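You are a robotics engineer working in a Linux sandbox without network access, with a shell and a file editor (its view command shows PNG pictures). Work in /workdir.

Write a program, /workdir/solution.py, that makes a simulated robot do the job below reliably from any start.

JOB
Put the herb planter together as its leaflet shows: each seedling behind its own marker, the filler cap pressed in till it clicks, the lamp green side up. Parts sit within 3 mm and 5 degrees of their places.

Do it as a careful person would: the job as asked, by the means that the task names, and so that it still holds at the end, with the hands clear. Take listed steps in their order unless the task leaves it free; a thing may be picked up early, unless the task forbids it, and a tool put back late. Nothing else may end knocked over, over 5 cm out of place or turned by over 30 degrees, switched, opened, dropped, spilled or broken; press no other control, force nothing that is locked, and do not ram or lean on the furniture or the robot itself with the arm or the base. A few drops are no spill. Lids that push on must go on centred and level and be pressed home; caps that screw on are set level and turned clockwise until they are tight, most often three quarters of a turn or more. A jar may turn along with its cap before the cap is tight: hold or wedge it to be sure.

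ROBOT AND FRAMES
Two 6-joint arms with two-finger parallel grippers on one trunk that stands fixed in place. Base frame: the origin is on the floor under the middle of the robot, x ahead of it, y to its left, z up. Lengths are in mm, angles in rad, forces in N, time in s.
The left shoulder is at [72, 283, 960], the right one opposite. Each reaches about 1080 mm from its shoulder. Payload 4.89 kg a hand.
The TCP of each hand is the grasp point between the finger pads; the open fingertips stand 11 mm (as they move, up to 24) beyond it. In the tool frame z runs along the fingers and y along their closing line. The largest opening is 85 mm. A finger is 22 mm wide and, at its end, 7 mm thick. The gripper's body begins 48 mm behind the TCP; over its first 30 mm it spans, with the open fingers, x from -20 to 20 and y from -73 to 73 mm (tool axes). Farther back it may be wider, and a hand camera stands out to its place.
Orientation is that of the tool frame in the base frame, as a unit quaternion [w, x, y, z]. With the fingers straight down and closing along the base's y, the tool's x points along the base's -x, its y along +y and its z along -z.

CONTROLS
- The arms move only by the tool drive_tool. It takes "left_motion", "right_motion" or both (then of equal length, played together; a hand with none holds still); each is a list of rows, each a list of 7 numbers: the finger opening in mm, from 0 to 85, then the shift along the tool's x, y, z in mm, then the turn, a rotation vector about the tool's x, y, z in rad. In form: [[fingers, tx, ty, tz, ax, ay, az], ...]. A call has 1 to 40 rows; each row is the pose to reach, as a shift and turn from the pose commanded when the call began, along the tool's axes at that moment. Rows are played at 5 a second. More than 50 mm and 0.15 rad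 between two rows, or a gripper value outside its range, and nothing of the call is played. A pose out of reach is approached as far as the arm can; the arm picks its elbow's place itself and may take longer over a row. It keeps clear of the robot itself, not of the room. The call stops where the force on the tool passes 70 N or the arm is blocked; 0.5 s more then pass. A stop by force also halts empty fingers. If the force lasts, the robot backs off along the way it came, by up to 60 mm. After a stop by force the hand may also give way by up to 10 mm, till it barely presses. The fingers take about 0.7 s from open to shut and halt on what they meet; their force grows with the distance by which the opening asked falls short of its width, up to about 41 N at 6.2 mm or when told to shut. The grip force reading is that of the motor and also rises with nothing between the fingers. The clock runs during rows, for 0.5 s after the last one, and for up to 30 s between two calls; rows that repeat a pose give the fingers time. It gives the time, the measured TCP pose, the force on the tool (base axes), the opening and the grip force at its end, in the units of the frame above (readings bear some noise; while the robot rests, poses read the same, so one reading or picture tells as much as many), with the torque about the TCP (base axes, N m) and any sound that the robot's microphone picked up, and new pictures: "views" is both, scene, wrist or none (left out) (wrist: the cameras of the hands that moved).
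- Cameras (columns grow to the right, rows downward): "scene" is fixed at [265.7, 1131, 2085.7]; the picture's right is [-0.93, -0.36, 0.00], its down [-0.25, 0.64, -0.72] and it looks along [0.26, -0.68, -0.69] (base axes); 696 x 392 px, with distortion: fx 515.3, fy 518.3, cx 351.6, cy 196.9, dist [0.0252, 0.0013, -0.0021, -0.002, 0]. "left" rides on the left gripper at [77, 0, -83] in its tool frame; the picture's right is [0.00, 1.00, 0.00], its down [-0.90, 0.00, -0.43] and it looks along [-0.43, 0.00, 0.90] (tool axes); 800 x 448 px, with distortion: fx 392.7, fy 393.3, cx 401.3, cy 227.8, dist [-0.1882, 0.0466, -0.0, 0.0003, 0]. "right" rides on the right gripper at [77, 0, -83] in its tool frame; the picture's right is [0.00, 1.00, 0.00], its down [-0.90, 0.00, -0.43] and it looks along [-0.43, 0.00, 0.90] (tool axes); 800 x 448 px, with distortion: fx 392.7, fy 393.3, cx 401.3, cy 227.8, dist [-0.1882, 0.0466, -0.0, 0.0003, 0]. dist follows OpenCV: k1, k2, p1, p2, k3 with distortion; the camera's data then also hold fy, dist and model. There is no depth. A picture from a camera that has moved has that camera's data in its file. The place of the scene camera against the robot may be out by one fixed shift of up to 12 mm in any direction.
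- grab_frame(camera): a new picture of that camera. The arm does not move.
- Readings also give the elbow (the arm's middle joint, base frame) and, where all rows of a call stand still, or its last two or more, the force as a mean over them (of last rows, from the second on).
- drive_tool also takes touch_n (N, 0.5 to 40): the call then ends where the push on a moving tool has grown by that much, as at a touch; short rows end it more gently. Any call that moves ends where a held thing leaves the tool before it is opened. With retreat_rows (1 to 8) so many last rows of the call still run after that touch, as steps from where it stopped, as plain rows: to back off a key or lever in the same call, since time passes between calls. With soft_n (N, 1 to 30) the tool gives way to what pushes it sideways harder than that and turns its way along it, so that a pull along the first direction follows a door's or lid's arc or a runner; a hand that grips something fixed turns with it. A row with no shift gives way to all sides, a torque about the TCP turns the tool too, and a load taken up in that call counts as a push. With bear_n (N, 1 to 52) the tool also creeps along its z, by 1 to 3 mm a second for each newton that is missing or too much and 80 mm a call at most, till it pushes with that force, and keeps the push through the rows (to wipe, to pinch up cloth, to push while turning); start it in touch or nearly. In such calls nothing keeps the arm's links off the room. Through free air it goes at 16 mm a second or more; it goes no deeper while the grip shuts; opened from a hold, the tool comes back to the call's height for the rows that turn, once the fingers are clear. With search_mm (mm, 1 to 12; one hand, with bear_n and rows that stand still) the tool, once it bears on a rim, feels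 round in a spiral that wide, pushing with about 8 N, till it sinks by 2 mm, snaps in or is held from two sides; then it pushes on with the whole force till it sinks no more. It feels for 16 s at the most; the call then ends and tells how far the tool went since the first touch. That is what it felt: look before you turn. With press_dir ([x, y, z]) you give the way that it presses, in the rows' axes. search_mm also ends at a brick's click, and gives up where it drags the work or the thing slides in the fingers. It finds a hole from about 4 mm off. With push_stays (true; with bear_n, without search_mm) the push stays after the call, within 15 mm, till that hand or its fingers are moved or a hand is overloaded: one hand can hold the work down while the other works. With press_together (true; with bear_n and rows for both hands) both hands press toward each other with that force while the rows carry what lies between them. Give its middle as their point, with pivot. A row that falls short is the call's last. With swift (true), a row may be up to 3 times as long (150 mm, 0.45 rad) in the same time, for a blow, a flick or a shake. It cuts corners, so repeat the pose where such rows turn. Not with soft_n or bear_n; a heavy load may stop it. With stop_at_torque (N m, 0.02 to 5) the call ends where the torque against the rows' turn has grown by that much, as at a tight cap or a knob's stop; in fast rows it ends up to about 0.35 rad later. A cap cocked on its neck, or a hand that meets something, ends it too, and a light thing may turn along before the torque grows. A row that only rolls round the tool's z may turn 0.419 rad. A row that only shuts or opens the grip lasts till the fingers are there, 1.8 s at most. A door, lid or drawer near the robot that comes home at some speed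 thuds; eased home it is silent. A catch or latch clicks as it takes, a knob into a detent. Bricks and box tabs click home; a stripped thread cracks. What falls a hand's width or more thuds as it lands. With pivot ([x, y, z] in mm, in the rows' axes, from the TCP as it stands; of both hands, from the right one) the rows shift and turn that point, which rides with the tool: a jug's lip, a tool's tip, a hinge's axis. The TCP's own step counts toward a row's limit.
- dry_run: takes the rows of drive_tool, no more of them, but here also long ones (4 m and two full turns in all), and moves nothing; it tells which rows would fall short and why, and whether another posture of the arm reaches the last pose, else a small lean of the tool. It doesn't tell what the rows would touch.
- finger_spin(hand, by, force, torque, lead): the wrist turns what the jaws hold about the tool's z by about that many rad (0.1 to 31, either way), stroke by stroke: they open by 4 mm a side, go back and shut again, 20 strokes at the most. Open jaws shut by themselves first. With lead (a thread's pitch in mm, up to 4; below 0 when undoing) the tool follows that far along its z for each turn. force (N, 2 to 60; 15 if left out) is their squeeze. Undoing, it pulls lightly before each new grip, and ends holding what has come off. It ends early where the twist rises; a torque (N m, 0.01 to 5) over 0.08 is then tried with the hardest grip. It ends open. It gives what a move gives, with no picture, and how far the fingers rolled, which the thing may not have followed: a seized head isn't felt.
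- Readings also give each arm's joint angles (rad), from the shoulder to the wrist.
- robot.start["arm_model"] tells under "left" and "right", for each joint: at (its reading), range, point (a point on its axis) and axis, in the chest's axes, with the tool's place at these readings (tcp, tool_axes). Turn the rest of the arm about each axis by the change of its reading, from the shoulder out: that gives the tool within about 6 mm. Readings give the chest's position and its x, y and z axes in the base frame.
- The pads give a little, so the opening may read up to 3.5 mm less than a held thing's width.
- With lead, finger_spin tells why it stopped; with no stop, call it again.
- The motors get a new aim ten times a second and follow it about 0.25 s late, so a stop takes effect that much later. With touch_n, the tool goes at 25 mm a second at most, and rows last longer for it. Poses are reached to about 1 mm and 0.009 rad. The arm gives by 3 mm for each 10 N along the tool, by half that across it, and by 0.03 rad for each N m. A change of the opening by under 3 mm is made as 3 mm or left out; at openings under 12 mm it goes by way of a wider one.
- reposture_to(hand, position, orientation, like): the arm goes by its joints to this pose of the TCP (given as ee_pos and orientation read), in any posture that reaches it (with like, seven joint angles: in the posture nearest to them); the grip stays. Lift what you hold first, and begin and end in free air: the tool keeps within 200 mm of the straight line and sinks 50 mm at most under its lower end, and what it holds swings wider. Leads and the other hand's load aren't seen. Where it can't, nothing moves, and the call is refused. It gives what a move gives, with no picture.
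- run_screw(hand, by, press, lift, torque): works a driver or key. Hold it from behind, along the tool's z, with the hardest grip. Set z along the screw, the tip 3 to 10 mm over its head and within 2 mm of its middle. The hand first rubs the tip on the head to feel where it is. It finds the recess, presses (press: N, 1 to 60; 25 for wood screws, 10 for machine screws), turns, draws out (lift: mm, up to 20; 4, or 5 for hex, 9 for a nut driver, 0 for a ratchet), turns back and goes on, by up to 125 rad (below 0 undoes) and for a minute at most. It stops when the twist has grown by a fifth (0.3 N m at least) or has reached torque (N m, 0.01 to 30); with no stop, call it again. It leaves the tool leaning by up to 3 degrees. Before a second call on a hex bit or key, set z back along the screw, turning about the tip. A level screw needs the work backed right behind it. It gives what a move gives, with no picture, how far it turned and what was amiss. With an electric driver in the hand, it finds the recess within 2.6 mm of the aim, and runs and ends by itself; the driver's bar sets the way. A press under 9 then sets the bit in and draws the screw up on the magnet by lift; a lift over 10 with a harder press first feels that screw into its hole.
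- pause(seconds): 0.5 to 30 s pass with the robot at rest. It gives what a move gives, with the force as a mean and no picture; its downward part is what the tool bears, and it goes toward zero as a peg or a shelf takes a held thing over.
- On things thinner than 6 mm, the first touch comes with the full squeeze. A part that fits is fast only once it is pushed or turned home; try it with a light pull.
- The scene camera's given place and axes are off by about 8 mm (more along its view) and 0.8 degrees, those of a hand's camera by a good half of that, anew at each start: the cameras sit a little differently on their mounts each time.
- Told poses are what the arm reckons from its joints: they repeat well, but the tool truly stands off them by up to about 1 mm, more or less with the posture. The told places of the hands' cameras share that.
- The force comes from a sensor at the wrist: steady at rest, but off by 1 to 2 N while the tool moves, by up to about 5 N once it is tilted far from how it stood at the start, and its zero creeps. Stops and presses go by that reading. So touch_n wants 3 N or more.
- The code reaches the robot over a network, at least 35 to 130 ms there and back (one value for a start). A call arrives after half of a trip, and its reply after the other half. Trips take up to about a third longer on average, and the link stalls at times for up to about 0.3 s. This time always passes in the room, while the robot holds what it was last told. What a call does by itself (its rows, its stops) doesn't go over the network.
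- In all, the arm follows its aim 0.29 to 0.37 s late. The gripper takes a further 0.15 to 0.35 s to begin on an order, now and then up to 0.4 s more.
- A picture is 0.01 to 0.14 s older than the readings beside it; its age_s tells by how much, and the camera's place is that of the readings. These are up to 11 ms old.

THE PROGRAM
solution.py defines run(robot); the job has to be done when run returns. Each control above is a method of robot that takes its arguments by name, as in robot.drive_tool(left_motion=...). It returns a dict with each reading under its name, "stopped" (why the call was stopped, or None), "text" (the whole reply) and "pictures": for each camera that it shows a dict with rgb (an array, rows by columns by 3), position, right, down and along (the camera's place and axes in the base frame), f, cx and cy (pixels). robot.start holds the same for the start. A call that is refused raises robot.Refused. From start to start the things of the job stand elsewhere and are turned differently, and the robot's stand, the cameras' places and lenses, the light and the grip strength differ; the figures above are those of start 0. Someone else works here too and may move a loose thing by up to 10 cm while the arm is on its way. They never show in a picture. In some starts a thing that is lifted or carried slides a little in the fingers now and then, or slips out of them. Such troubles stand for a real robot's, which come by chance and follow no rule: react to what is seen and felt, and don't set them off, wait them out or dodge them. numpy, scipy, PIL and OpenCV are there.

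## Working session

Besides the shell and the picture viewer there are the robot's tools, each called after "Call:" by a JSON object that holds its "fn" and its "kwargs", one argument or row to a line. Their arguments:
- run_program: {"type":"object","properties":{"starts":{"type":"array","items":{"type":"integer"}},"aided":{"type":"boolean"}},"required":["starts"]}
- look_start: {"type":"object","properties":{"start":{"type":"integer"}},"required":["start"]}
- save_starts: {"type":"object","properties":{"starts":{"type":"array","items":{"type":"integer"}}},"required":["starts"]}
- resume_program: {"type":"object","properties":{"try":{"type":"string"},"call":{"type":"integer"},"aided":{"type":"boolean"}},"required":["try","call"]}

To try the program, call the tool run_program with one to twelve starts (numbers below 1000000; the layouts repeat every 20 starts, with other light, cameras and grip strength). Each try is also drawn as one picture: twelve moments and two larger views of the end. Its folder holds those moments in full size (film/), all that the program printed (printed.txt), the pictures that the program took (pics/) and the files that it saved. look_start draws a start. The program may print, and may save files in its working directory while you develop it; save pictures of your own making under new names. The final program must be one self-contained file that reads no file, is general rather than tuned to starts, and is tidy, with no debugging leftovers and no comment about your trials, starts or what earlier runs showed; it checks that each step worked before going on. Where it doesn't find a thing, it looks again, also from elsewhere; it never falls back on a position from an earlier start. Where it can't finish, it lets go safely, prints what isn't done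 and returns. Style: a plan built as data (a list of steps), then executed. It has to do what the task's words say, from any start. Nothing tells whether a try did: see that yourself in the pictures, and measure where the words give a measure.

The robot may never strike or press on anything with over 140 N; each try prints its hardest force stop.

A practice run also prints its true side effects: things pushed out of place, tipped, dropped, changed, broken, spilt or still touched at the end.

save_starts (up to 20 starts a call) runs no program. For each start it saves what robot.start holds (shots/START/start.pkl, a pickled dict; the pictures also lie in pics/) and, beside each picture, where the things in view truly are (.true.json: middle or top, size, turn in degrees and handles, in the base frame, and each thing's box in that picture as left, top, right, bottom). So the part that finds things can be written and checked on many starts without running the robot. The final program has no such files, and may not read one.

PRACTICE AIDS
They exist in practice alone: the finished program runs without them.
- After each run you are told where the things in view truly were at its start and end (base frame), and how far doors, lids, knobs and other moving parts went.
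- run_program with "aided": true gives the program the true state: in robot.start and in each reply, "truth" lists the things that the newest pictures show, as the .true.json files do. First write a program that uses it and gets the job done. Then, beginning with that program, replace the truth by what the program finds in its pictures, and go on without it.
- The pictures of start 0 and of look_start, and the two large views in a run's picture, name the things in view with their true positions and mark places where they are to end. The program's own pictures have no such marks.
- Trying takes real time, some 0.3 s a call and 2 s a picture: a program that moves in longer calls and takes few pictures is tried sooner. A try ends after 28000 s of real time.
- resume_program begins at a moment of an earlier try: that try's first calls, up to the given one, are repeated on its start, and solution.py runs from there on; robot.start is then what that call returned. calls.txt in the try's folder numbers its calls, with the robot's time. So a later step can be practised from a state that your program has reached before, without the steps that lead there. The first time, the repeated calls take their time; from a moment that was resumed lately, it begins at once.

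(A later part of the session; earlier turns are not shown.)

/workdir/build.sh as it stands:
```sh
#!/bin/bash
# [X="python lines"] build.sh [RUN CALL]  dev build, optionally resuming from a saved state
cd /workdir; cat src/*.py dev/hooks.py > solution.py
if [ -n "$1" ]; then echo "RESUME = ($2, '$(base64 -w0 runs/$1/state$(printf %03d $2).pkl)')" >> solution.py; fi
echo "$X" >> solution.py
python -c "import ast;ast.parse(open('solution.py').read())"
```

Call:
{"fn": "resume_program", "kwargs": {
  "try": "041_start201",
  "call": 65,
  "aided": true
}}

```text
start 201: the program ran to its end; ended at 513 s after 93 calls; force stops 0; side effects: none; picture: runs/042_start201/film.png
truly, at the start (base frame, mm): planter trough middle [790.0, 50.0, 787.0], turned -90.0 degrees; water-level float middle [820.0, -370.0, 811.0], turned -90.0 degrees; planter deck middle [790.0, -205.0, 772.0], turned 0.0 degrees; net cup middle [675.0, 330.0, 785.0], turned -90.0 degrees; sage seedling middle [675.0, 255.0, 814.0], turned -90.0 degrees; sage marker middle [675.0, 410.0, 785.0], turned -90.0 degrees; net cup middle [750.0, 330.0, 785.0], turned -90.0 degrees; dill seedling middle [750.0, 255.0, 812.0], turned -90.0 degrees; dill marker middle [750.0, 410.0, 785.0], turned -90.0 degrees; net cup middle [1014.0, 385.0, 777.0], turned -29.0 degrees; mint seedling middle [825.0, 255.0, 810.0], turned -90.0 degrees; mint marker middle [825.0, 410.0, 785.0], turned -90.0 degrees; lamp post middle [665.0, -370.0, 857.0], turned -90.0 degrees; lamp post middle [735.0, -370.0, 857.0], turned -90.0 degrees; grow lamp middle [790.0, -317.0, 778.0], turned 0.0 degrees; filler cap middle [905.0, -367.0, 767.0], turned 0.0 degrees
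truly, at the end (base frame, mm): planter trough middle [790.0, 50.0, 787.0], turned -90.0 degrees; water-level float middle [759.0, 170.0, 809.0], turned -87.0 degrees; planter deck middle [791.0, 50.0, 827.0], turned -90.0 degrees; net cup middle [802.0, -23.0, 817.0], turned -150.0 degrees; sage seedling middle [675.0, 255.0, 814.0], turned -90.0 degrees; net cup middle [802.0, 49.0, 817.0], turned 180.0 degrees; dill seedling middle [750.0, 255.0, 812.0], turned -90.0 degrees; net cup middle [803.0, 122.0, 817.0], turned -105.0 degrees; mint seedling middle [825.0, 255.0, 810.0], turned -90.0 degrees; lamp post middle [665.0, -370.0, 857.0], turned -90.0 degrees; lamp post middle [735.0, -370.0, 857.0], turned -90.0 degrees; grow lamp middle [790.0, -317.0, 778.0], turned 0.0 degrees; filler cap middle [905.0, -367.0, 767.0], turned 0.0 degrees; seedling board middle [760.0, 340.0, 767.0], turned -90.0 degrees; herb planter leaflet middle [1130.0, 50.0, 883.0], turned -90.0 degrees; lamp board middle [790.0, -255.0, 769.0], turned -90.0 degrees
deck onto the trough: the deck has slid in the fingers
net cup for the sage: the cup is not where it was
dev stop
```

```bash
cd /workdir; sed -n 1,60p runs/042_start201/trace.txt | cut -c1-210; grep "SLIDE\|FETCH\|LOWERED" runs/042_start201/trace.txt | cut -c1-200
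```

```text
   0.3    0 STATE 65 deck onto the trough
   0.6  298   OFF call 67 right aim [802.04  13.19 969.3 ] off [ 1.36 -1.29 -1.6 ] [-0.21 -0.   -0.24]
   0.6  298 view 0 right [803.4  11.9 967.7] call 67
   0.7  299 view 1 right [803.3  12.6 898.6] call 68
   0.8  299   fit#0 trough [0, 1] [790.41  49.93 825.81] d [0.38 0.75 1.39] [ 0.02 -0.1   0.  ] e0.91 c0.99 n300 
   0.8  299 FETCH deck [ 790.67 -205.26  781.4 ] right cost 6.1 ((36, 12, -8), 90, 30, 11) tilt 0 slack 126 roll 83
   0.9  306 view 2 right [ 826.6 -193.8  856.8] call 69
   1.0  306   fit#1 deck [2] [ 790.16 -205.55  781.08] d [-0.51 -0.28 -0.33] [ 0.03 -0.03  0.04] e0.98 c0.99 n189 
   1.0  310   call 71 right {'touch_n': 5} [826.1, -194.1, 786.1] F [-0.6, 0.3, 1.3] w 42.0 42.4 0.0 
   1.0  312   call 72 right {} [826.1, -194.1, 786.1] F [-0.7, -0.2, 1.2] w 42.0 42.4 0.0 
   1.1  312 view 3 right [ 826.1 -194.1  786.1] call 72
   1.2  312   fit#2 deck [3] [ 790.01 -205.58  780.73] d [-0.15 -0.03 -0.34] [ 0.06 -0.02 -0.04] e0.93 c0.90 n136 
   1.2  312   fit#3 deck [2, 3] [ 790.11 -205.56  780.88] d [0.1  0.01 0.15] [ 0.05 -0.    0.03] e0.97 c0.96 n326 
   1.2  314   call 73 right {} [826.1, -194.1, 786.2] F [-0.7, 0.8, 0.4] w 0.0 29.1 41.9 
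   1.3  315 view 4 right [ 826.  -194.2  842.3] call 74
   1.4  315   fit#4 deck [4] [12.33 36.24  5.42] d [0.89 0.24 0.18] [-0.3  -0.29 -0.11] e0.89 c0.84 n135 HAND
   1.4  315 DROPS {}
   1.5  321 view 5 right [803.2  14.2 910.7] call 75
   1.5  323 view 6 right [803.   13.8 897. ] call 76
   1.6  323   fit#5 deck [5, 6] [12.51 36.66  7.64] d [1.07 0.66 2.4 ] [-0.34 -1.51 -0.25] e0.56 c0.91 n270 HAND
   1.9  323   SLIDE deck [0.8  0.31 4.26] [ 0.3  -0.25 -0.1 ]
   1.9  323 PRINT deck onto the trough: the deck has slid in the fingers
   1.9  324   call 77 right {} [803.0, 13.8, 897.2] F [-1.1, -0.4, -1.3] w 0.0 29.1 41.3 
   2.0  324 view 7 right [803.   13.8 897.2] call 78
   2.0  324   fit#13 deck [7] [12.33 36.36  9.73] d [ 0.    0.03 -0.01] [ 0.01 -0.    0.02] e0.87 c0.90 n138 HAND
   2.0  324 STATE 78 deck onto the trough
   2.1  326 view 8 right [802.9  13.8 915.1] call 79
   2.2  327 view 9 right [802.9  13.8 900.9] call 80
   2.3  327   fit#14 deck [8, 9] [12.28 36.42  9.77] d [-0.05  0.09  0.03] [0.04 0.   0.04] e0.85 c0.91 n278 HAND
   2.3  332   call 82 right {'touch_n': 5} [803.0, 13.1, 855.3] F [-0.6, -0.2, -0.7] w 0.0 29.1 42.2 
   2.3  338   call 86 right {'touch_n': 5} [803.0, 13.2, 845.8] F [0.0, -0.3, -0.1] w 0.0 29.1 41.6 
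   2.4  339   call 87 right {'touch_n': 5} [803.0, 13.3, 845.8] F [-0.3, 0.1, -0.3] w 0.0 29.1 41.4 {'stopped': 'TOUCH'}
   2.4  339 LOWERED deck left 0.5 early 0.0 side [ 0.29 -0.14] tool [-0.01  0.01 -1.  ] roll -21
   2.4  341   call 88 right {} [803.0, 13.3, 845.8] F [-0.7, 0.0, 0.7] w 42.0 41.6 0.1 
   2.4  343 view 10 right [803.2  13.5 915.3] call 89
   2.5  343   fit#15 deck [10] [790.95  49.7  835.97] d [ 0.55 -0.22  0.16] [ 0.   -0.2  -0.13] e0.87 c0.98 n189 
   2.5  343 STATE 89 net cup for the mint
   5.5  343 FETCH cup [674.26 329.64 813.07] left cost 7.8 ((0, 0, -5), 0, 56, 15) tilt 0 slack 302 roll 41
   5.6  352   OFF call 90 right aim [ 500. -500. 1100.] off [-1.9  0.9  1.2] [ 0.11 -0.11 -0.11]
   5.7  357 view 11 left [675.4 329.8 883.1] call 91
   5.8  357   fit#16 cup [11] [675.42 329.48 812.81] d [ 1.16 -0.16 -0.26] [-0.  0. -0.] e0.71 c0.98 n65 
   5.8  362   call 93 left {'touch_n': 5} [675.6, 329.9, 813.6] F [0.5, -0.2, 0.2] w 68.0 68.5 0.0 
   5.8  363   call 94 left {} [675.6, 329.9, 813.7] F [0.0, 0.0, 0.3] w 68.0 68.5 0.0 
   5.9  363 view 12 left [675.6 329.9 813.7] call 94
   5.9  363   fit#17 cup [12] [675.28 329.49 813.  ] d [-0.13  0.01  0.19] [ 0. -0.  0.] e0.72 c0.92 n82 
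   6.0  363   fit#18 cup [11, 12] [675.33 329.48 812.96] d [ 0.04 -0.01 -0.04] [ 0.  0. -0.] e0.72 c0.96 n144 
   6.0  365   call 95 left {} [675.7, 329.9, 814.1] F [-0.6, -0.3, 3.0] w 48.5 51.5 11.5 
   6.0  367 view 13 left [675.8 329.2 873.7] call 96
   6.1  367   fit#19 cup [13] [ 0.89 -0.67  0.63] d [ 0.39 -0.67 -0.1 ] [-0.31  0.17  0.  ] e0.67 c0.92 n76 HAND
   7.0  373 view 14 left [802.2 -22.2 920.1] call 97
   7.0  374 view 15 left [802.5 -21.9 906.4] call 98
   7.1  374   fit#45 cup [14, 15] [ 0.93 -0.8   0.5 ] d [ 0.43 -0.8  -0.23] [-0.62  0.01  0.01] e0.74 c0.78 n155 HAND
   7.9  374   fit#71 deck [14, 15] [789.93  48.8  835.21] d [-0.47 -1.13 -0.59] [ 0.09 -0.06 -0.05] e0.95 c0.99 n290 
   8.0  376 view 16 left [803.  -23.  905.7] call 99
   8.0  376   fit#72 cup [14, 16] [ 1.09 -0.83  0.34] d [ 0.6  -0.83 -0.39] [-0.46  0.35  0.  ] e0.72 c0.75 n155 HAND
   8.8  376   fit#98 deck [14, 16] [789.87  48.66 835.22] d [-0.05 -0.14  0.01] [ 0.12 -0.06 -0.  ] e0.97 c0.99 n290 
   8.9  378 view 17 left [802.8 -23.  905.5] call 100
   9.0  378   fit#99 cup [14, 17] [ 0.94 -0.79  0.5 ] d [ 0.45 -0.79 -0.24] [-0.6   0.02  0.01] e0.73 c0.84 n155 HAND
   9.8  378   fit#125 deck [14, 17] [789.84  48.64 835.23] d [-0.03 -0.02  0.01] [ 0.13 -0.06  0.01] e0.98 c0.99 n290 
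   9.8  382   call 102 left {'touch_n': 5} [804.0, -21.8, 894.6] F [0.0, -0.2, 0.4] w 48.5 51.5 11.5 
   0.8  299 FETCH deck [ 790.67 -205.26  781.4 ] right cost 6.1 ((36, 12, -8), 90, 30, 11) tilt 0 slack 126 roll 83
   1.9  323   SLIDE deck [0.8  0.31 4.26] [ 0.3  -0.25 -0.1 ]
   2.4  339 LOWERED deck left 0.5 early 0.0 side [ 0.29 -0.14] tool [-0.01  0.01 -1.  ] roll -21
   5.5  343 FETCH cup [674.26 329.64 813.07] left cost 7.8 ((0, 0, -5), 0, 56, 15) tilt 0 slack 302 roll 41
   9.8  391 LOWERED cup left -0.1 early 10.9 side [0.3  0.37] tool [ 0.   -0.01 -1.  ] roll 7
  12.2  395 FETCH cup [749.26 329.72 812.7 ] left cost 7.8 ((0, 0, -5), 0, 56, 15) tilt 0 slack 227 roll 41
  14.6  435 LOWERED cup left -0.4 early 11.7 side [ 0.13 -0.81] tool [ 0.   -0.01 -1.  ] roll -28
  16.1  438 FETCH cup [1012.58  384.34  805.48] left cost 12.7 ((0, 0, -5), 0, 56, 15) tilt 10 slack 13 roll -6
  18.0  470 FETCH cup [1013.68  383.94  804.66] left cost 15.2 ((0, 0, -5), 0, 56, 15) tilt 20 slack 37 roll 25
  18.7  487   SLIDE cup [-1.13 -1.08  1.84] [-0.25 -0.31  0.09]
  21.0  509 LOWERED cup left 0.0 early 13.1 side [-0.01 -0.57] tool [ 0.23 -0.24 -0.94] roll -35
```

View /workdir/runs/042_start201/film.png

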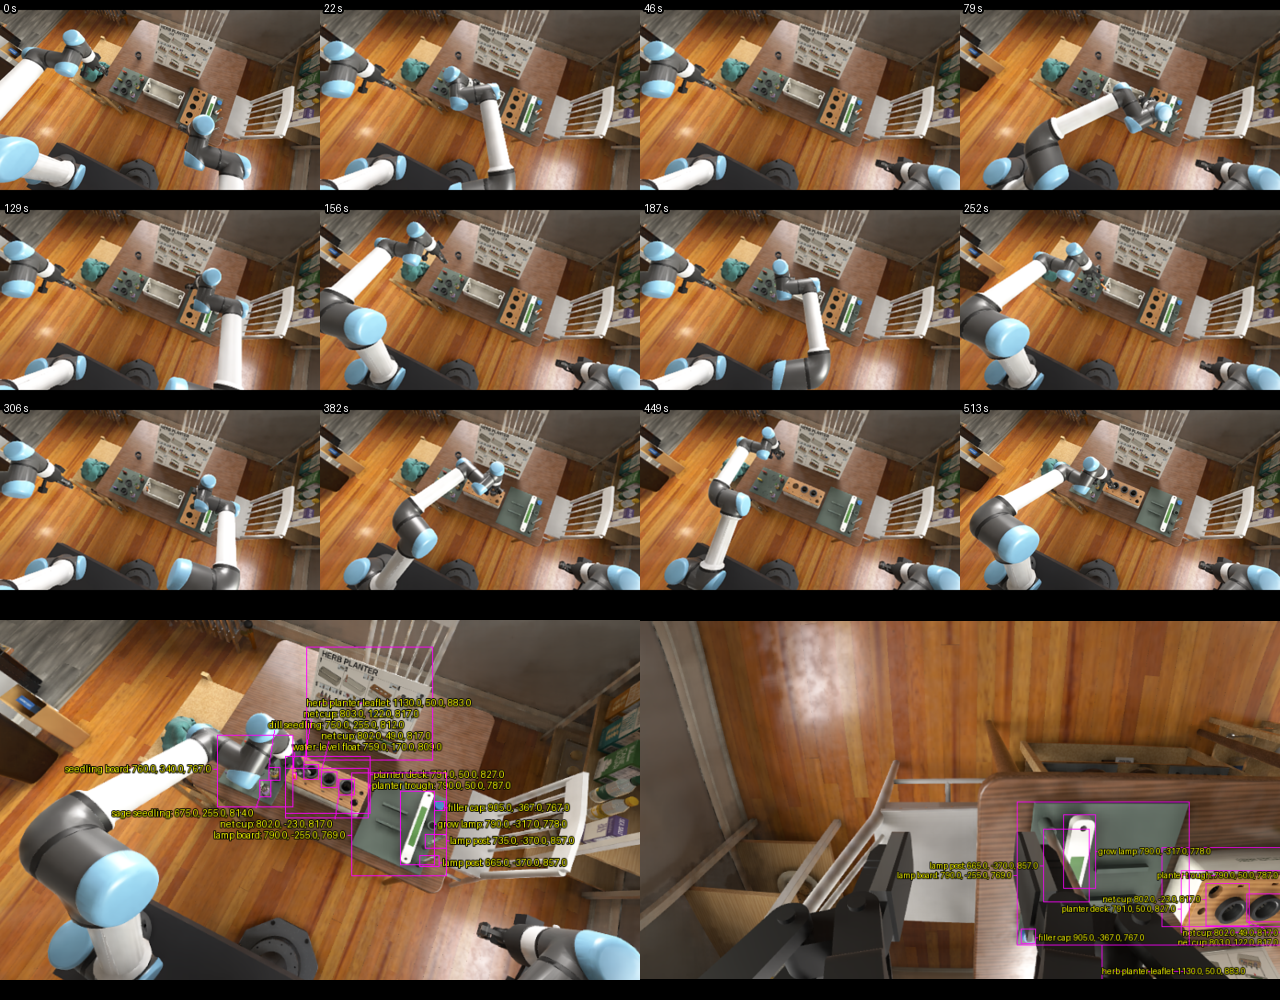

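```bash
cd /workdir; X="LIMIT=2200" ./build.sh
```

```text
(no output)
```

Call:
{"fn": "run_program", "kwargs": {
  "starts": [300,303,305,307,308,312,314,318]
}}

```text
start 300: the program ran to its end; ended at 1197 s after 375 calls; force stops 0; side effects: none; picture: runs/043_start300/film.png
truly, at the start (base frame, mm): planter trough middle [790.0, 0.0, 787.0], turned -90.0 degrees; water-level float middle [820.0, -420.0, 811.0], turned -90.0 degrees; planter deck middle [790.0, -255.0, 772.0], turned 0.0 degrees; net cup middle [675.0, 280.0, 785.0], turned -90.0 degrees; sage seedling middle [675.0, 205.0, 814.0], turned -90.0 degrees; sage marker middle [675.0, 360.0, 785.0], turned -90.0 degrees; net cup middle [750.0, 280.0, 785.0], turned -90.0 degrees; dill seedling middle [750.0, 205.0, 812.0], turned -90.0 degrees; dill marker middle [750.0, 360.0, 785.0], turned -90.0 degrees; net cup middle [940.0, 277.0, 773.0], turned 71.0 degrees; mint seedling middle [825.0, 205.0, 810.0], turned -90.0 degrees; mint marker middle [825.0, 360.0, 785.0], turned -90.0 degrees; lamp post middle [665.0, -420.0, 857.0], turned -90.0 degrees; lamp post middle [735.0, -420.0, 857.0], turned -90.0 degrees; grow lamp middle [790.0, -367.0, 778.0], turned 0.0 degrees; filler cap middle [905.0, -417.0, 767.0], turned 0.0 degrees
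truly, at the end (base frame, mm): planter trough middle [790.0, 0.0, 787.0], turned -90.0 degrees; water-level float middle [758.0, 120.0, 809.0], turned -16.0 degrees; planter deck middle [790.0, -1.0, 827.0], turned -90.0 degrees; net cup middle [803.0, -73.0, 817.0], turned -75.0 degrees; sage seedling middle [801.0, 72.0, 850.0], turned -105.0 degrees; sage marker middle [750.0, 71.0, 836.0], turned -90.0 degrees; net cup middle [803.0, -1.0, 817.0], turned -90.0 degrees; dill seedling middle [801.0, 0.0, 848.0], turned -135.0 degrees; dill marker middle [750.0, 0.0, 836.0], turned -89.0 degrees; net cup middle [801.0, 71.0, 817.0], turned 179.0 degrees; mint seedling middle [802.0, -73.0, 846.0], turned -134.0 degrees; mint marker middle [751.0, -73.0, 836.0], turned -90.0 degrees; lamp post middle [802.0, 131.0, 889.0], turned -45.0 degrees; lamp post middle [802.0, -131.0, 889.0], turned -60.0 degrees; grow lamp middle [803.0, -1.0, 978.0], turned -90.0 degrees; filler cap middle [760.0, -122.0, 838.0], turned 135.0 degrees
net cup for the sage: the cup is not where it was
The planter is done.

start 303: the program did not end by itself; ended at 115 s after 17 calls; force stops 0; side effects: none; picture: runs/043_start303/film.png
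truly, at the start (base frame, mm): planter trough middle [790.0, 100.0, 787.0], turned -90.0 degrees; water-level float middle [820.0, -320.0, 811.0], turned -90.0 degrees; planter deck middle [790.0, -155.0, 772.0], turned 0.0 degrees; net cup middle [675.0, 380.0, 785.0], turned -90.0 degrees; sage seedling middle [675.0, 305.0, 814.0], turned -90.0 degrees; sage marker middle [675.0, 460.0, 785.0], turned -90.0 degrees; net cup middle [750.0, 380.0, 785.0], turned -90.0 degrees; dill seedling middle [750.0, 305.0, 812.0], turned -90.0 degrees; dill marker middle [750.0, 460.0, 785.0], turned -90.0 degrees; net cup middle [1029.0, 410.0, 777.0], turned 11.0 degrees; mint seedling middle [825.0, 305.0, 810.0], turned -90.0 degrees; mint marker middle [825.0, 460.0, 785.0], turned -90.0 degrees; lamp post middle [665.0, -320.0, 857.0], turned -90.0 degrees; lamp post middle [735.0, -320.0, 857.0], turned -90.0 degrees; grow lamp middle [790.0, -267.0, 778.0], turned 0.0 degrees; filler cap middle [905.0, -317.0, 767.0], turned 0.0 degrees
truly, at the end (base frame, mm): planter trough middle [790.0, 100.0, 787.0], turned -90.0 degrees; water-level float middle [820.0, -320.0, 811.0], turned -90.0 degrees; planter deck middle [790.0, -155.0, 772.0], turned 0.0 degrees; net cup middle [675.0, 380.0, 785.0], turned -90.0 degrees; sage seedling middle [675.0, 305.0, 814.0], turned -90.0 degrees; sage marker middle [675.0, 460.0, 785.0], turned -90.0 degrees; net cup middle [750.0, 380.0, 785.0], turned -90.0 degrees; dill seedling middle [750.0, 305.0, 812.0], turned -90.0 degrees; dill marker middle [750.0, 460.0, 785.0], turned -90.0 degrees; net cup middle [1029.0, 410.0, 777.0], turned 11.0 degrees; mint seedling middle [825.0, 305.0, 810.0], turned -90.0 degrees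; mint marker middle [825.0, 460.0, 785.0], turned -90.0 degrees; lamp post middle [665.0, -320.0, 857.0], turned -90.0 degrees; lamp post middle [735.0, -320.0, 857.0], turned -90.0 degrees; grow lamp middle [790.0, -267.0, 778.0], turned 0.0 degrees; filler cap middle [905.0, -317.0, 767.0], turned 0.0 degrees

start 305: the program ran to its end; ended at 902 s after 324 calls; force stops 0; side effects: none; picture: runs/043_start305/film.png
truly, at the start (base frame, mm): planter trough middle [790.0, 150.0, 787.0], turned -90.0 degrees; water-level float middle [820.0, -270.0, 811.0], turned -90.0 degrees; planter deck middle [790.0, -105.0, 772.0], turned 0.0 degrees; net cup middle [673.0, 433.0, 785.0], turned -89.0 degrees; sage seedling middle [674.0, 358.0, 814.0], turned -89.0 degrees; sage marker middle [671.0, 513.0, 785.0], turned -89.0 degrees; net cup middle [748.0, 435.0, 785.0], turned -89.0 degrees; dill seedling middle [749.0, 360.0, 812.0], turned -89.0 degrees; dill marker middle [746.0, 515.0, 785.0], turned -89.0 degrees; net cup middle [963.0, 281.0, 777.0], turned 129.0 degrees; mint seedling middle [824.0, 361.0, 810.0], turned -89.0 degrees; mint marker middle [821.0, 516.0, 785.0], turned -89.0 degrees; lamp post middle [665.0, -270.0, 857.0], turned -90.0 degrees; lamp post middle [735.0, -270.0, 857.0], turned -90.0 degrees; grow lamp middle [790.0, -217.0, 778.0], turned 0.0 degrees; filler cap middle [905.0, -267.0, 767.0], turned 0.0 degrees
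truly, at the end (base frame, mm): planter trough middle [790.0, 150.0, 787.0], turned -90.0 degrees; water-level float middle [757.0, 270.0, 809.0], turned -121.0 degrees; planter deck middle [789.0, 150.0, 827.0], turned -90.0 degrees; net cup middle [801.0, 78.0, 817.0], turned -151.0 degrees; sage seedling middle [800.0, 223.0, 850.0], turned -89.0 degrees; sage marker middle [749.0, 222.0, 836.0], turned -90.0 degrees; net cup middle [801.0, 150.0, 817.0], turned 179.0 degrees; dill seedling middle [802.0, 150.0, 848.0], turned -134.0 degrees; dill marker middle [749.0, 150.0, 836.0], turned -90.0 degrees; net cup middle [801.0, 223.0, 817.0], turned 87.0 degrees; mint seedling middle [803.0, 78.0, 846.0], turned -130.0 degrees; mint marker middle [749.0, 78.0, 836.0], turned -90.0 degrees; lamp post middle [802.0, 281.0, 889.0], turned -45.0 degrees; lamp post middle [802.0, 19.0, 889.0], turned -75.0 degrees; grow lamp middle [802.0, 151.0, 978.0], turned -90.0 degrees; filler cap middle [758.0, 29.0, 838.0], turned -17.0 degrees
The planter is done.

start 307: the program ran to its end; ended at 1658 s after 428 calls; force stops 0; side effects: none; picture: runs/043_start307/film.png
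truly, at the start (base frame, mm): planter trough middle [790.0, 50.0, 787.0], turned -90.0 degrees; water-level float middle [820.0, -370.0, 811.0], turned -90.0 degrees; planter deck middle [790.0, -205.0, 772.0], turned 0.0 degrees; net cup middle [675.0, 330.0, 785.0], turned -90.0 degrees; sage seedling middle [675.0, 255.0, 814.0], turned -90.0 degrees; sage marker middle [675.0, 410.0, 785.0], turned -90.0 degrees; net cup middle [750.0, 330.0, 785.0], turned -90.0 degrees; dill seedling middle [750.0, 255.0, 812.0], turned -90.0 degrees; dill marker middle [750.0, 410.0, 785.0], turned -90.0 degrees; net cup middle [872.0, 502.0, 777.0], turned 64.0 degrees; mint seedling middle [825.0, 255.0, 810.0], turned -90.0 degrees; mint marker middle [825.0, 410.0, 785.0], turned -90.0 degrees; lamp post middle [665.0, -370.0, 857.0], turned -90.0 degrees; lamp post middle [735.0, -370.0, 857.0], turned -90.0 degrees; grow lamp middle [790.0, -317.0, 778.0], turned 0.0 degrees; filler cap middle [905.0, -367.0, 767.0], turned 0.0 degrees
truly, at the end (base frame, mm): planter trough middle [790.0, 50.0, 787.0], turned -90.0 degrees; water-level float middle [758.0, 170.0, 809.0], turned -25.0 degrees; planter deck middle [791.0, 51.0, 827.0], turned -90.0 degrees; net cup middle [802.0, 50.0, 817.0], turned -180.0 degrees; sage seedling middle [802.0, 124.0, 850.0], turned -105.0 degrees; sage marker middle [710.0, 251.0, 774.0], turned -87.0 degrees; net cup middle [802.0, 123.0, 817.0], turned -180.0 degrees; dill seedling middle [801.0, 51.0, 848.0], turned -135.0 degrees; dill marker middle [750.0, 410.0, 785.0], turned -90.0 degrees; net cup middle [803.0, -21.0, 817.0], turned 32.0 degrees; mint seedling middle [801.0, -20.0, 846.0], turned -135.0 degrees; mint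 marker middle [825.0, 410.0, 785.0], turned -90.0 degrees; lamp post middle [665.0, -370.0, 857.0], turned -90.0 degrees; lamp post middle [735.0, -370.0, 857.0], turned -90.0 degrees; grow lamp middle [790.0, -317.0, 778.0], turned 0.0 degrees; filler cap middle [905.0, -367.0, 767.0], turned 0.0 degrees
sage marker: the left arm was stopped in row 14 (left hand): the held thing left the tool; the commanded pose is now the measured one
sage marker: the sage marker has left the left hand
sage marker: the sage marker is not where it was
sage marker: no sage marker is to be seen
sage marker: no sage marker is to be seen
sage marker: no sage marker is to be seen
sage marker: no sage marker is to be seen
sage marker: no sage marker is to be seen
sage marker: no sage marker is to be seen
sage marker: no sage marker is to be seen
sage marker: no sage marker is to be seen
sage marker: no sage marker is to be seen
Not done: sage marker; dill marker; mint marker; filler cap into its hole; filler cap pressed till it clicks; left post; right post; lamp, green side up; last look at the planter

start 308: the program ran to its end; ended at 1030 s after 351 calls; force stops 0; side effects: none; picture: runs/043_start308/film.png
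truly, at the start (base frame, mm): planter trough middle [790.0, 50.0, 787.0], turned -90.0 degrees; water-level float middle [820.0, -370.0, 811.0], turned -90.0 degrees; planter deck middle [790.0, -205.0, 772.0], turned 0.0 degrees; net cup middle [675.0, 330.0, 785.0], turned -90.0 degrees; sage seedling middle [675.0, 255.0, 814.0], turned -90.0 degrees; sage marker middle [675.0, 410.0, 785.0], turned -90.0 degrees; net cup middle [750.0, 330.0, 785.0], turned -90.0 degrees; dill seedling middle [750.0, 255.0, 812.0], turned -90.0 degrees; dill marker middle [750.0, 410.0, 785.0], turned -90.0 degrees; net cup middle [926.0, 327.0, 773.0], turned 85.0 degrees; mint seedling middle [825.0, 255.0, 810.0], turned -90.0 degrees; mint marker middle [825.0, 410.0, 785.0], turned -90.0 degrees; lamp post middle [665.0, -370.0, 857.0], turned -90.0 degrees; lamp post middle [735.0, -370.0, 857.0], turned -90.0 degrees; grow lamp middle [790.0, -317.0, 778.0], turned 0.0 degrees; filler cap middle [905.0, -367.0, 767.0], turned 0.0 degrees
truly, at the end (base frame, mm): planter trough middle [790.0, 50.0, 787.0], turned -90.0 degrees; water-level float middle [759.0, 169.0, 809.0], turned -15.0 degrees; planter deck middle [790.0, 49.0, 827.0], turned -90.0 degrees; net cup middle [802.0, -23.0, 817.0], turned -150.0 degrees; sage seedling middle [800.0, 121.0, 850.0], turned -105.0 degrees; sage marker middle [750.0, 122.0, 836.0], turned -90.0 degrees; net cup middle [801.0, 49.0, 817.0], turned 180.0 degrees; dill seedling middle [802.0, 50.0, 848.0], turned -135.0 degrees; dill marker middle [750.0, 50.0, 836.0], turned -90.0 degrees; net cup middle [802.0, 121.0, 817.0], turned 119.0 degrees; mint seedling middle [802.0, -22.0, 846.0], turned -135.0 degrees; mint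 marker middle [749.0, -23.0, 836.0], turned -90.0 degrees; lamp post middle [802.0, 181.0, 889.0], turned -41.0 degrees; lamp post middle [802.0, -81.0, 889.0], turned -56.0 degrees; grow lamp middle [801.0, 50.0, 978.0], turned -90.0 degrees; filler cap middle [759.0, -72.0, 838.0], turned 138.0 degrees
The planter is done.

start 312: the program ran to its end; ended at 926 s after 327 calls; force stops 0; side effects: none; picture: runs/043_start312/film.png
truly, at the start (base frame, mm): planter trough middle [790.0, -50.0, 787.0], turned -90.0 degrees; water-level float middle [820.0, -470.0, 811.0], turned -90.0 degrees; planter deck middle [790.0, -305.0, 772.0], turned 0.0 degrees; net cup middle [675.0, 230.0, 785.0], turned -90.0 degrees; sage seedling middle [675.0, 155.0, 814.0], turned -90.0 degrees; sage marker middle [675.0, 310.0, 785.0], turned -90.0 degrees; net cup middle [750.0, 230.0, 785.0], turned -90.0 degrees; dill seedling middle [750.0, 155.0, 812.0], turned -90.0 degrees; dill marker middle [750.0, 310.0, 785.0], turned -90.0 degrees; net cup middle [773.0, 415.0, 777.0], turned 163.0 degrees; mint seedling middle [825.0, 155.0, 810.0], turned -90.0 degrees; mint marker middle [825.0, 310.0, 785.0], turned -90.0 degrees; lamp post middle [665.0, -470.0, 857.0], turned -90.0 degrees; lamp post middle [735.0, -470.0, 857.0], turned -90.0 degrees; grow lamp middle [790.0, -417.0, 778.0], turned 0.0 degrees; filler cap middle [905.0, -467.0, 767.0], turned 0.0 degrees
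truly, at the end (base frame, mm): planter trough middle [790.0, -50.0, 787.0], turned -90.0 degrees; water-level float middle [758.0, 70.0, 809.0], turned -15.0 degrees; planter deck middle [790.0, -50.0, 827.0], turned -90.0 degrees; net cup middle [801.0, -122.0, 817.0], turned -120.0 degrees; sage seedling middle [802.0, 22.0, 850.0], turned -92.0 degrees; sage marker middle [750.0, 21.0, 836.0], turned -90.0 degrees; net cup middle [802.0, 22.0, 817.0], turned -89.0 degrees; dill seedling middle [801.0, -48.0, 848.0], turned -122.0 degrees; dill marker middle [750.0, -50.0, 836.0], turned -90.0 degrees; net cup middle [802.0, -50.0, 817.0], turned 102.0 degrees; mint seedling middle [801.0, -122.0, 846.0], turned -107.0 degrees; mint marker middle [750.0, -122.0, 836.0], turned -90.0 degrees; lamp post middle [802.0, 81.0, 889.0], turned -45.0 degrees; lamp post middle [802.0, -181.0, 889.0], turned -60.0 degrees; grow lamp middle [802.0, -49.0, 978.0], turned -90.0 degrees; filler cap middle [759.0, -171.0, 838.0], turned 136.0 degrees
The planter is done.

start 314: the program ran to its end; ended at 1083 s after 357 calls; force stops 0; side effects: none; picture: runs/043_start314/film.png
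truly, at the start (base frame, mm): planter trough middle [790.0, 100.0, 787.0], turned -90.0 degrees; water-level float middle [820.0, -320.0, 811.0], turned -90.0 degrees; planter deck middle [790.0, -155.0, 772.0], turned 0.0 degrees; net cup middle [675.0, 380.0, 785.0], turned -90.0 degrees; sage seedling middle [675.0, 305.0, 814.0], turned -90.0 degrees; sage marker middle [675.0, 460.0, 785.0], turned -90.0 degrees; net cup middle [750.0, 380.0, 785.0], turned -90.0 degrees; dill seedling middle [750.0, 305.0, 812.0], turned -90.0 degrees; dill marker middle [750.0, 460.0, 785.0], turned -90.0 degrees; net cup middle [999.0, 474.0, 777.0], turned 74.0 degrees; mint seedling middle [825.0, 305.0, 810.0], turned -90.0 degrees; mint marker middle [825.0, 460.0, 785.0], turned -90.0 degrees; lamp post middle [665.0, -320.0, 857.0], turned -90.0 degrees; lamp post middle [735.0, -320.0, 857.0], turned -90.0 degrees; grow lamp middle [790.0, -267.0, 778.0], turned 0.0 degrees; filler cap middle [905.0, -317.0, 767.0], turned 0.0 degrees
truly, at the end (base frame, mm): planter trough middle [790.0, 100.0, 787.0], turned -90.0 degrees; water-level float middle [758.0, 220.0, 809.0], turned 0.0 degrees; planter deck middle [790.0, 100.0, 827.0], turned -90.0 degrees; net cup middle [802.0, 28.0, 817.0], turned -150.0 degrees; sage seedling middle [801.0, 173.0, 850.0], turned -105.0 degrees; sage marker middle [750.0, 173.0, 836.0], turned -91.0 degrees; net cup middle [803.0, 100.0, 817.0], turned 180.0 degrees; dill seedling middle [801.0, 101.0, 848.0], turned -135.0 degrees; dill marker middle [750.0, 100.0, 836.0], turned -90.0 degrees; net cup middle [802.0, 172.0, 817.0], turned 90.0 degrees; mint seedling middle [801.0, 29.0, 846.0], turned -135.0 degrees; mint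 marker middle [750.0, 28.0, 836.0], turned -94.0 degrees; lamp post middle [802.0, 231.0, 889.0], turned -46.0 degrees; lamp post middle [802.0, -31.0, 889.0], turned -75.0 degrees; grow lamp middle [802.0, 101.0, 978.0], turned -90.0 degrees; filler cap middle [759.0, -21.0, 838.0], turned 135.0 degrees
net cup for the sage: the cup is not where it was
net cup for the sage: the cup is not where it was
The planter is done.

start 318: the program ran to its end; ended at 958 s after 335 calls; force stops 0; side effects: none; picture: runs/043_start318/film.png
truly, at the start (base frame, mm): planter trough middle [790.0, -50.0, 787.0], turned -90.0 degrees; water-level float middle [820.0, -470.0, 811.0], turned -90.0 degrees; planter deck middle [790.0, -305.0, 772.0], turned 0.0 degrees; net cup middle [673.0, 234.0, 785.0], turned -92.0 degrees; sage seedling middle [671.0, 159.0, 814.0], turned -92.0 degrees; sage marker middle [676.0, 314.0, 785.0], turned -92.0 degrees; net cup middle [748.0, 232.0, 785.0], turned -92.0 degrees; dill seedling middle [746.0, 157.0, 812.0], turned -92.0 degrees; dill marker middle [751.0, 312.0, 785.0], turned -92.0 degrees; net cup middle [975.0, -28.0, 777.0], turned 152.0 degrees; mint seedling middle [821.0, 155.0, 810.0], turned -92.0 degrees; mint marker middle [826.0, 310.0, 785.0], turned -92.0 degrees; lamp post middle [665.0, -470.0, 857.0], turned -90.0 degrees; lamp post middle [735.0, -470.0, 857.0], turned -90.0 degrees; grow lamp middle [790.0, -417.0, 778.0], turned 0.0 degrees; filler cap middle [905.0, -467.0, 767.0], turned 0.0 degrees
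truly, at the end (base frame, mm): planter trough middle [790.0, -50.0, 787.0], turned -90.0 degrees; water-level float middle [758.0, 71.0, 809.0], turned -15.0 degrees; planter deck middle [790.0, -50.0, 827.0], turned -90.0 degrees; net cup middle [802.0, -122.0, 817.0], turned -118.0 degrees; sage seedling middle [801.0, 23.0, 850.0], turned -92.0 degrees; sage marker middle [750.0, 22.0, 836.0], turned -90.0 degrees; net cup middle [802.0, -50.0, 817.0], turned -88.0 degrees; dill seedling middle [802.0, -50.0, 848.0], turned -124.0 degrees; dill marker middle [750.0, -50.0, 836.0], turned -90.0 degrees; net cup middle [803.0, 22.0, 817.0], turned 137.0 degrees; mint seedling middle [802.0, -122.0, 846.0], turned -139.0 degrees; mint marker middle [749.0, -122.0, 836.0], turned -90.0 degrees; lamp post middle [802.0, 81.0, 889.0], turned -45.0 degrees; lamp post middle [802.0, -181.0, 889.0], turned -60.0 degrees; grow lamp middle [802.0, -49.0, 978.0], turned -90.0 degrees; filler cap middle [758.0, -171.0, 838.0], turned 137.0 degrees
The planter is done.
```

```bash
cd /workdir; ls runs/043_start303; cat runs/043_start303/printed.txt; tail -22 runs/043_start303/trace.txt | cut -c1-200; tail -5 runs/043_start303/calls.txt; free -m; df -h /workdir | tail -1; du -sh runs
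```

```text
calls.txt
film
film.png
pics
printed.txt
solution.py
state000.pkl
trace.txt
view000.pkl
view001.pkl
view002.pkl
view003.pkl
view004.pkl
view005.pkl
view006.pkl
view007.pkl
view008.pkl
view009.pkl
view010.pkl
view011.pkl
   8.5   77 CAL left [791.57  99.69 825.67] mount [ 0.59 -0.72 -0.92] [ 0.09 -0.09 -0.1 ]
  16.5   77   fit#21 leaflet [2, 3, 5, 8, 9, 10, 11] [1020.7   140.63  751.6 ] d [-3.3  -0.06  0.85] [-0.58 -0.39 -0.26] e0.75 c1.00 n214 
  17.7   77   fit#28 float [0, 1, 2, 3, 4, 5] [ 819.88 -317.45  863.67] d [-1.12  0.85 -1.08] [-0.27  0.16  0.  ] e0.82 c0.92 n440 
  19.9   77   fit#30 cup [6, 7, 8, 10, 11] [676.9  380.37 813.08] d [-0.1  -0.63 -0.67] [0.08 0.18 0.  ] e0.64 c0.95 n383 
  20.1   77   fit#32 cup [6, 7, 8, 10, 11] [751.86 380.16 813.11] d [-0.14 -0.84 -0.64] [0.11 0.01 0.  ] e0.70 c0.84 n439 
  20.7   77   fit#36 sage seedling [6, 7, 8, 9, 10, 11] [676.8  305.25 825.42] d [-0.2  -0.75 -1.34] [-0.27  0.01  0.  ] e0.72 c1.00 n343 
  21.2   77   fit#37 dill seedling [6, 7, 8, 9, 10, 11] [751.94 304.95 825.74] d [-0.06 -1.05 -1.01] [-0.01  0.04  0.  ] e0.69 c0.95 n342 
  21.7   77   fit#39 mint seedling [6, 7, 8, 9, 10, 11] [826.88 304.89 825.52] d [-0.12  1.89 -1.23] [0.11 0.03 0.  ] e0.71 c0.82 n333 
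  22.2   77   fit#41 sage marker [6, 7, 10] [676.87 460.61 810.86] d [-0.13  1.61  0.11] [ 0.02  0.38 -0.37] e0.87 c0.99 n186 
  22.9   77   fit#43 dill marker [6, 7, 8, 10] [752.35 460.6  809.94] d [ 0.35  1.6  -0.82] [ 0.18 -0.12  0.04] e0.88 c0.86 n206 
  23.5   77   fit#45 mint marker [6, 7, 10] [827.22 460.62 809.99] d [ 0.22 -1.38 -0.77] [-0.1  -0.54 -0.63] e0.68 c0.88 n171 
  23.9   77   fit#47 cap [0, 1, 2, 4, 5] [ 904.74 -314.69  777.82] d [-0.26  0.62  0.07] [-0.01 -0.09  0.  ] e0.81 c0.78 n195 
  24.8   77   fit#48 post [0, 1, 2, 3, 4, 5] [ 664.91 -317.53  957.64] d [-0.09  0.77 -0.11] [-0.21  0.17  0.  ] e0.72 c0.70 n447 
  24.9   77   fit#49 post [0, 1, 2, 3, 4, 5] [ 734.65 -317.68  957.81] d [0.65 0.62 0.06] [-0.02  0.07  0.  ] e0.73 c0.70 n532 
  27.4   77   fit#64 lamp [0, 1, 2, 3, 4, 5] [ 789.5  -264.93  786.83] d [-3.5   0.37  0.08] [-0.02  0.08  0.09] e0.96 c0.90 n1232 
  27.7   77   fit#66 lamp [0, 1, 2, 3, 4, 5] [ 809.33 -264.89  786.81] d [ 2.33 -6.58  0.06] [-0.02  0.08 -8.69] e0.78 c0.84 n1218 
  27.9   77   fit#67 lamp [0, 1, 2, 3, 4, 5] [ 809.42 -264.89  786.81] d [-4.58  7.42  0.06] [-0.03  0.09  4.5 ] e0.78 c0.84 n1218 
  34.3   77   searched cup 2 0
  42.8   77   fit#78 cup [6, 7, 8, 10, 11] [751.86 380.18 813.13] d [-0.14 -0.82 -0.62] [ 0.17 -0.1   0.  ] e0.72 c0.85 n406 
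  42.9   77   fit#79 cup [6, 7, 8, 10, 11] [676.86 380.26 813.25] d [ 1.36 -0.74 -0.51] [0.52 0.21 0.  ] e0.70 c0.95 n344 
  43.2   77   fit#83 cup [10] [1076.14  457.05  750.84] d [-4.36 -0.45  0.09] [-2.66  7.39 -0.  ] e0.63 c0.93 n24 
  43.2   77   searched cup 2 3
13 53.1 s drive_tool
14 62.5 s drive_tool
15 69.8 s drive_tool
16 77.1 s drive_tool
17 115.1 s drive_tool
               total        used        free      shared  buff/cache   available
Mem:            3984         383        3046          13         791        3600
Swap:              0           0           0
/dev/vda        252G  8.8G   73G  11% /
7.3G	runs
```

```bash
cd /workdir; awk '/STATE.*sage marker/{f=1} f' runs/043_start307/trace.txt | head -90 | cut -c1-220
```

```text
 113.1  532 STATE 182 sage marker
 113.2  532 FETCH sage marker [676.09 410.53 810.04] left cost 5.7 ((0, 0, -7), 90, 38, 14) tilt 0 slack 306 roll -13
 113.4  544 view 76 left [675.8 410.6 883. ] call 184
 113.4  544   fit#543 sage marker [76] [676.42 410.69 809.49] d [ 0.33  0.17 -0.55] [-0.    0.    1.05] e0.75 c0.98 n64 
 113.4  549   call 186 left {'touch_n': 5} [676.8, 411.0, 811.1] F [-0.2, 0.2, -1.3] w 49.0 49.7 0.0 
 113.5  550   call 187 left {} [676.8, 411.0, 811.2] F [-0.2, 0.1, -1.5] w 49.0 49.7 0.0 
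 113.5  550 view 77 left [676.8 411.  811.2] call 187
 113.5  550   fit#544 sage marker [77] [676.65 410.64 809.62] d [ 0.23 -0.05  0.13] [ 0.    0.01 -0.18] e0.92 c0.98 n64 
 113.6  550   fit#545 sage marker [76, 77] [676.39 410.65 809.82] d [-0.25  0.01  0.19] [-0.    0.01  0.1 ] e0.84 c0.99 n128 
 113.6  552   call 188 left {} [676.8, 411.0, 811.2] F [-0.3, 0.1, -1.4] w 0.0 38.0 22.8 
 113.6  554 view 78 left [676.8 410.9 849.2] call 189
 113.7  554   fit#546 sage marker [78] [0.12 0.41 1.51] d [-0.29  0.41  0.13] [-0.12  0.63  0.06] e0.93 c0.98 n57 HAND
 113.8  558   call 190 left {} [729.2, 209.6, 944.5] F [-0.2, -0.3, -0.9] w 0.0 9.7 1.5 {'stopped': 'stopped in row 14 (left hand): the held thing left the tool; the commanded pose is now the measured one', 'heard': 'thu
 113.8  558 PRINT sage marker: the left arm was stopped in row 14 (left hand): the held thing left the tool; the commanded pose is now the measured one
 113.8  559   call 191 left {} [729.2, 209.4, 944.5] F [-0.9, 0.2, -1.6] w 0.0 0.0 18.1 
 113.9  559 view 79 left [729.2 209.4 944.5] call 192
 113.9  559   fit#547 sage marker [79] [0.29 0.08 1.25] d [-0.12  0.08 -0.13] [-0.   -0.22 -0.  ] e0.16 c0.70 n41 HAND
 114.2  559 PRINT sage marker: the sage marker has left the left hand
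 114.2  562   call 193 left {} [729.2, 209.4, 944.5] F [-0.7, -0.1, -1.6] w 49.0 48.8 0.1 
 114.3  564 view 80 left [ 728.2  209.1 1014.4] call 194
 114.3  564 HUNT sage marker [729.09 209.82 942.99]
 114.4  570 view 81 left [ 707.6  303.2 1002.5] call 195
 114.5  576 view 82 left [ 710.7  212.2 1004.3] call 196
 114.6  582 view 83 left [ 685.3  124.2 1002.7] call 197
 114.7  582   fit#573 sage marker [81, 82, 83] [727.12 210.78 945.  ] d [-1.96  0.97  2.01] [ 1.63 -4.95  0.14] e0.27 c0.02 n242 
 114.7  582 LOSE sage marker [729.09 209.82 942.99]
 116.2  582   fit#578 sage marker [81, 82, 83] [711.97 239.52 798.68] d [ 0.47  1.55 -1.54] [ 0.39 -7.4  -7.23] e0.62 c0.82 n227 
 116.3  582   fit#579 sage marker [81, 82, 83] [711.97 239.51 798.61] d [ 0.47 -2.96 -1.61] [ 0.48 -7.4  -7.22] e0.60 c0.82 n227 
 116.4  582   searched sage marker 2 2
 116.6  582   fit#582 deck [81, 82, 83] [791.35  50.84 834.71] d [ 0.46  0.71 -0.58] [ 0.13 -0.01  0.04] e0.91 c0.72 n382 
 116.7  582   fit#583 float [81, 82, 83] [758.76 170.5  862.03] d [-0.65 -0.3   1.04] [0.3  0.11 0.  ] e0.81 c0.86 n60 
 116.8  582   fit#584 cup [81, 82, 83] [802.46 122.78 844.83] d [-0.93 -0.03 -0.05] [ 0.2  -0.02 -0.  ] e0.83 c0.81 n165 
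 116.9  582   fit#585 cup [81, 82, 83] [803.22  50.46 844.33] d [-0.13 -0.35 -0.38] [0.2  0.01 0.  ] e0.78 c0.70 n125 
 117.0  582   fit#586 sage seedling [81, 82, 83] [802.71 123.58 861.14] d [ 0.06 -0.27 -0.43] [ 0.03 -0.18 -0.  ] e0.67 c0.76 n123 
 117.1  582   fit#587 dill seedling [81, 82, 83] [801.9   51.23 860.99] d [-0.17 -0.45  0.74] [-0.15 -0.29  0.  ] e0.77 c0.73 n81 
 117.1  582 HUNTED sage marker [711.97 239.52 798.68] [-0.13  0.    0.99] []
 117.1  582 STATE 197 sage marker
 117.2  582 FETCH sage marker [711.97 239.52 798.68] left cost 6.7 ((0, 0, -7), 90, 38, 14) tilt 0 slack 280 roll -3
 117.3  591 view 84 left [703.  239.8 870.2] call 198
 117.4  591   fit#588 sage marker [84] [711.48 240.04 798.81] d [-0.49  0.53  0.13] [-0.19  0.69 -3.61] e0.29 c0.67 n84 
 117.4  591 PRINT sage marker: the sage marker is not where it was
 117.4  591 HUNT sage marker [711.97 239.52 798.68]
 117.5  597 view 85 left [683.1 354.3 999. ] call 199
 117.6  603 view 86 left [ 685.8  241.5 1006. ] call 200
 117.7  609 view 87 left [665.9 131.  998.6] call 201
 117.8  609   fit#589 sage marker [85, 86, 87] [713.69 243.59 794.68] d [ 1.72  4.08 -4.  ] [-8.19 -0.88 -3.67] e0.54 c0.59 n220 
 117.8  609 LOSE sage marker [711.97 239.52 798.68]
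 119.3  609   searched sage marker 2 0
 122.2  609   searched sage marker 3 0
 136.6  609   searched sage marker 4 0
 136.8  609   fit#612 deck [85, 86, 87] [791.37  50.7  834.64] d [ 0.02 -0.14 -0.06] [ 0.11 -0.01 -0.07] e0.97 c0.79 n346 
 136.9  609   fit#613 float [85, 86, 87] [758.69 170.17 861.88] d [-0.88 -0.53  1.  ] [ 0.38 -0.13 -0.  ] e0.79 c0.96 n60 
 137.1  609   fit#614 cup [85, 86, 87] [802.32 122.44 844.96] d [-1.17 -0.22  0.17] [-0.04 -0.08 -0.  ] e0.81 c0.83 n144 
 137.2  609   fit#615 sage seedling [85, 86, 87] [802.53 123.52 861.17] d [-0.23 -0.18 -0.31] [-0.13  0.11  0.01] e0.80 c0.66 n102 
 137.3  637 view 88 right [ 609.7 -459.9 1004.6] call 203
 137.4  640 view 89 right [ 608.9 -240.1 1003.5] call 204
 137.5  643   OFF call 205 right aim [ 609.61  -20.   1004.93] off [-1.31  0.   -1.63] [-0.36  0.19  0.05]
 137.5  643 view 90 right [ 608.3  -20.  1003.3] call 205
 137.6  649   OFF call 206 right aim [ 500. -500. 1100.] off [0.9 0.4 2.2] [-0.34  0.    0.23]
 137.7  652 view 91 left [ 609.6  460.4 1005.2] call 207
 137.8  655 view 92 left [ 609.2  239.  1004.8] call 208
 137.9  658 view 93 left [ 609.6   20.2 1004.7] call 209
 138.7  658   searched sage marker 2 0
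 140.0  658   searched sage marker 2 0
 140.0  658   searched sage marker 3 0
 144.6  658   searched sage marker 3 0
 144.8  674 view 94 right [ 668.5 -509.3 1004.4] call 211
 144.9  677 view 95 right [ 667.7 -289.9 1002.7] call 212
 144.9  680   OFF call 213 right aim [ 668.08  -69.78 1003.53] off [-1.08  0.08 -2.23] [-0.52  0.1   0.35]
 145.0  680 view 96 right [ 667.   -69.7 1001.3] call 213
 145.1  686 view 97 right [ 830.4 -149.3 1003.8] call 214
 145.2  689 view 98 right [ 831.  -368.8 1004.5] call 215
 145.3  692 view 99 right [ 831.1 -589.1 1005.4] call 216
 145.5  700 view 100 left [ 668.1  510.  1003.5] call 218
 145.6  703 view 101 left [ 668.1  289.4 1003.6] call 219
 145.7  706 view 102 left [ 668.1   69.8 1004.3] call 220
 145.8  712 view 103 left [ 830.4  149.1 1003.6] call 221
 145.9  714 view 104 left [ 830.7  369.6 1003.6] call 222
 146.0  718 view 105 left [ 830.5  588.8 1002.9] call 223
 147.7  718   searched sage marker 2 0
 149.3  718   searched sage marker 2 0
 149.3  718   searched sage marker 3 0
 156.2  718   searched sage marker 3 0
 156.2  718 HUNTED sage marker [711.97 239.52 798.68] [-0.13  0.    0.99] ['sage marker']
 156.2  718 STATE 223 sage marker
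 156.3  736 view 106 right [ 609.2 -460.1 1005.3] call 225
 156.4  739 view 107 right [ 609.1 -239.5 1003.1] call 226
 156.5  742 view 108 right [ 608.7  -20.5 1003.8] call 227
 156.6  747   OFF call 228 right aim [ 500. -500. 1100.] off [ 0.6 -0.1  2.5] [-0.46 -0.23  0.11]
 156.7  750 view 109 left [ 609.5  459.7 1005.2] call 229
```

```bash
cd /workdir; python3 - <<'EOF'
import cv2,numpy as np
ims=[cv2.imread(f'runs/043_start307/pics/{n}_left.png') for n in ('195','196','198','201')]
cv2.imwrite('v/a.png',np.vstack([np.hstack(ims[:2]),np.hstack(ims[2:])]))
EOF
```

```text
[ WARN:0@0.032] global loadsave.cpp:275 findDecoder imread_('runs/043_start307/pics/198_left.png'): can't open/read file: check file path/integrity
[ WARN:0@0.032] global loadsave.cpp:275 findDecoder imread_('runs/043_start307/pics/201_left.png'): can't open/read file: check file path/integrity
Traceback (most recent call last):
  File "<stdin>", line 3, in <module>
ValueError: all the input arrays must have same number of dimensions, but the array at index 0 has 3 dimension(s) and the array at index 1 has 2 dimension(s)
```

View /workdir/v/a.png

```text
The path /workdir/v/a.png does not exist. Please provide a valid path.
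```

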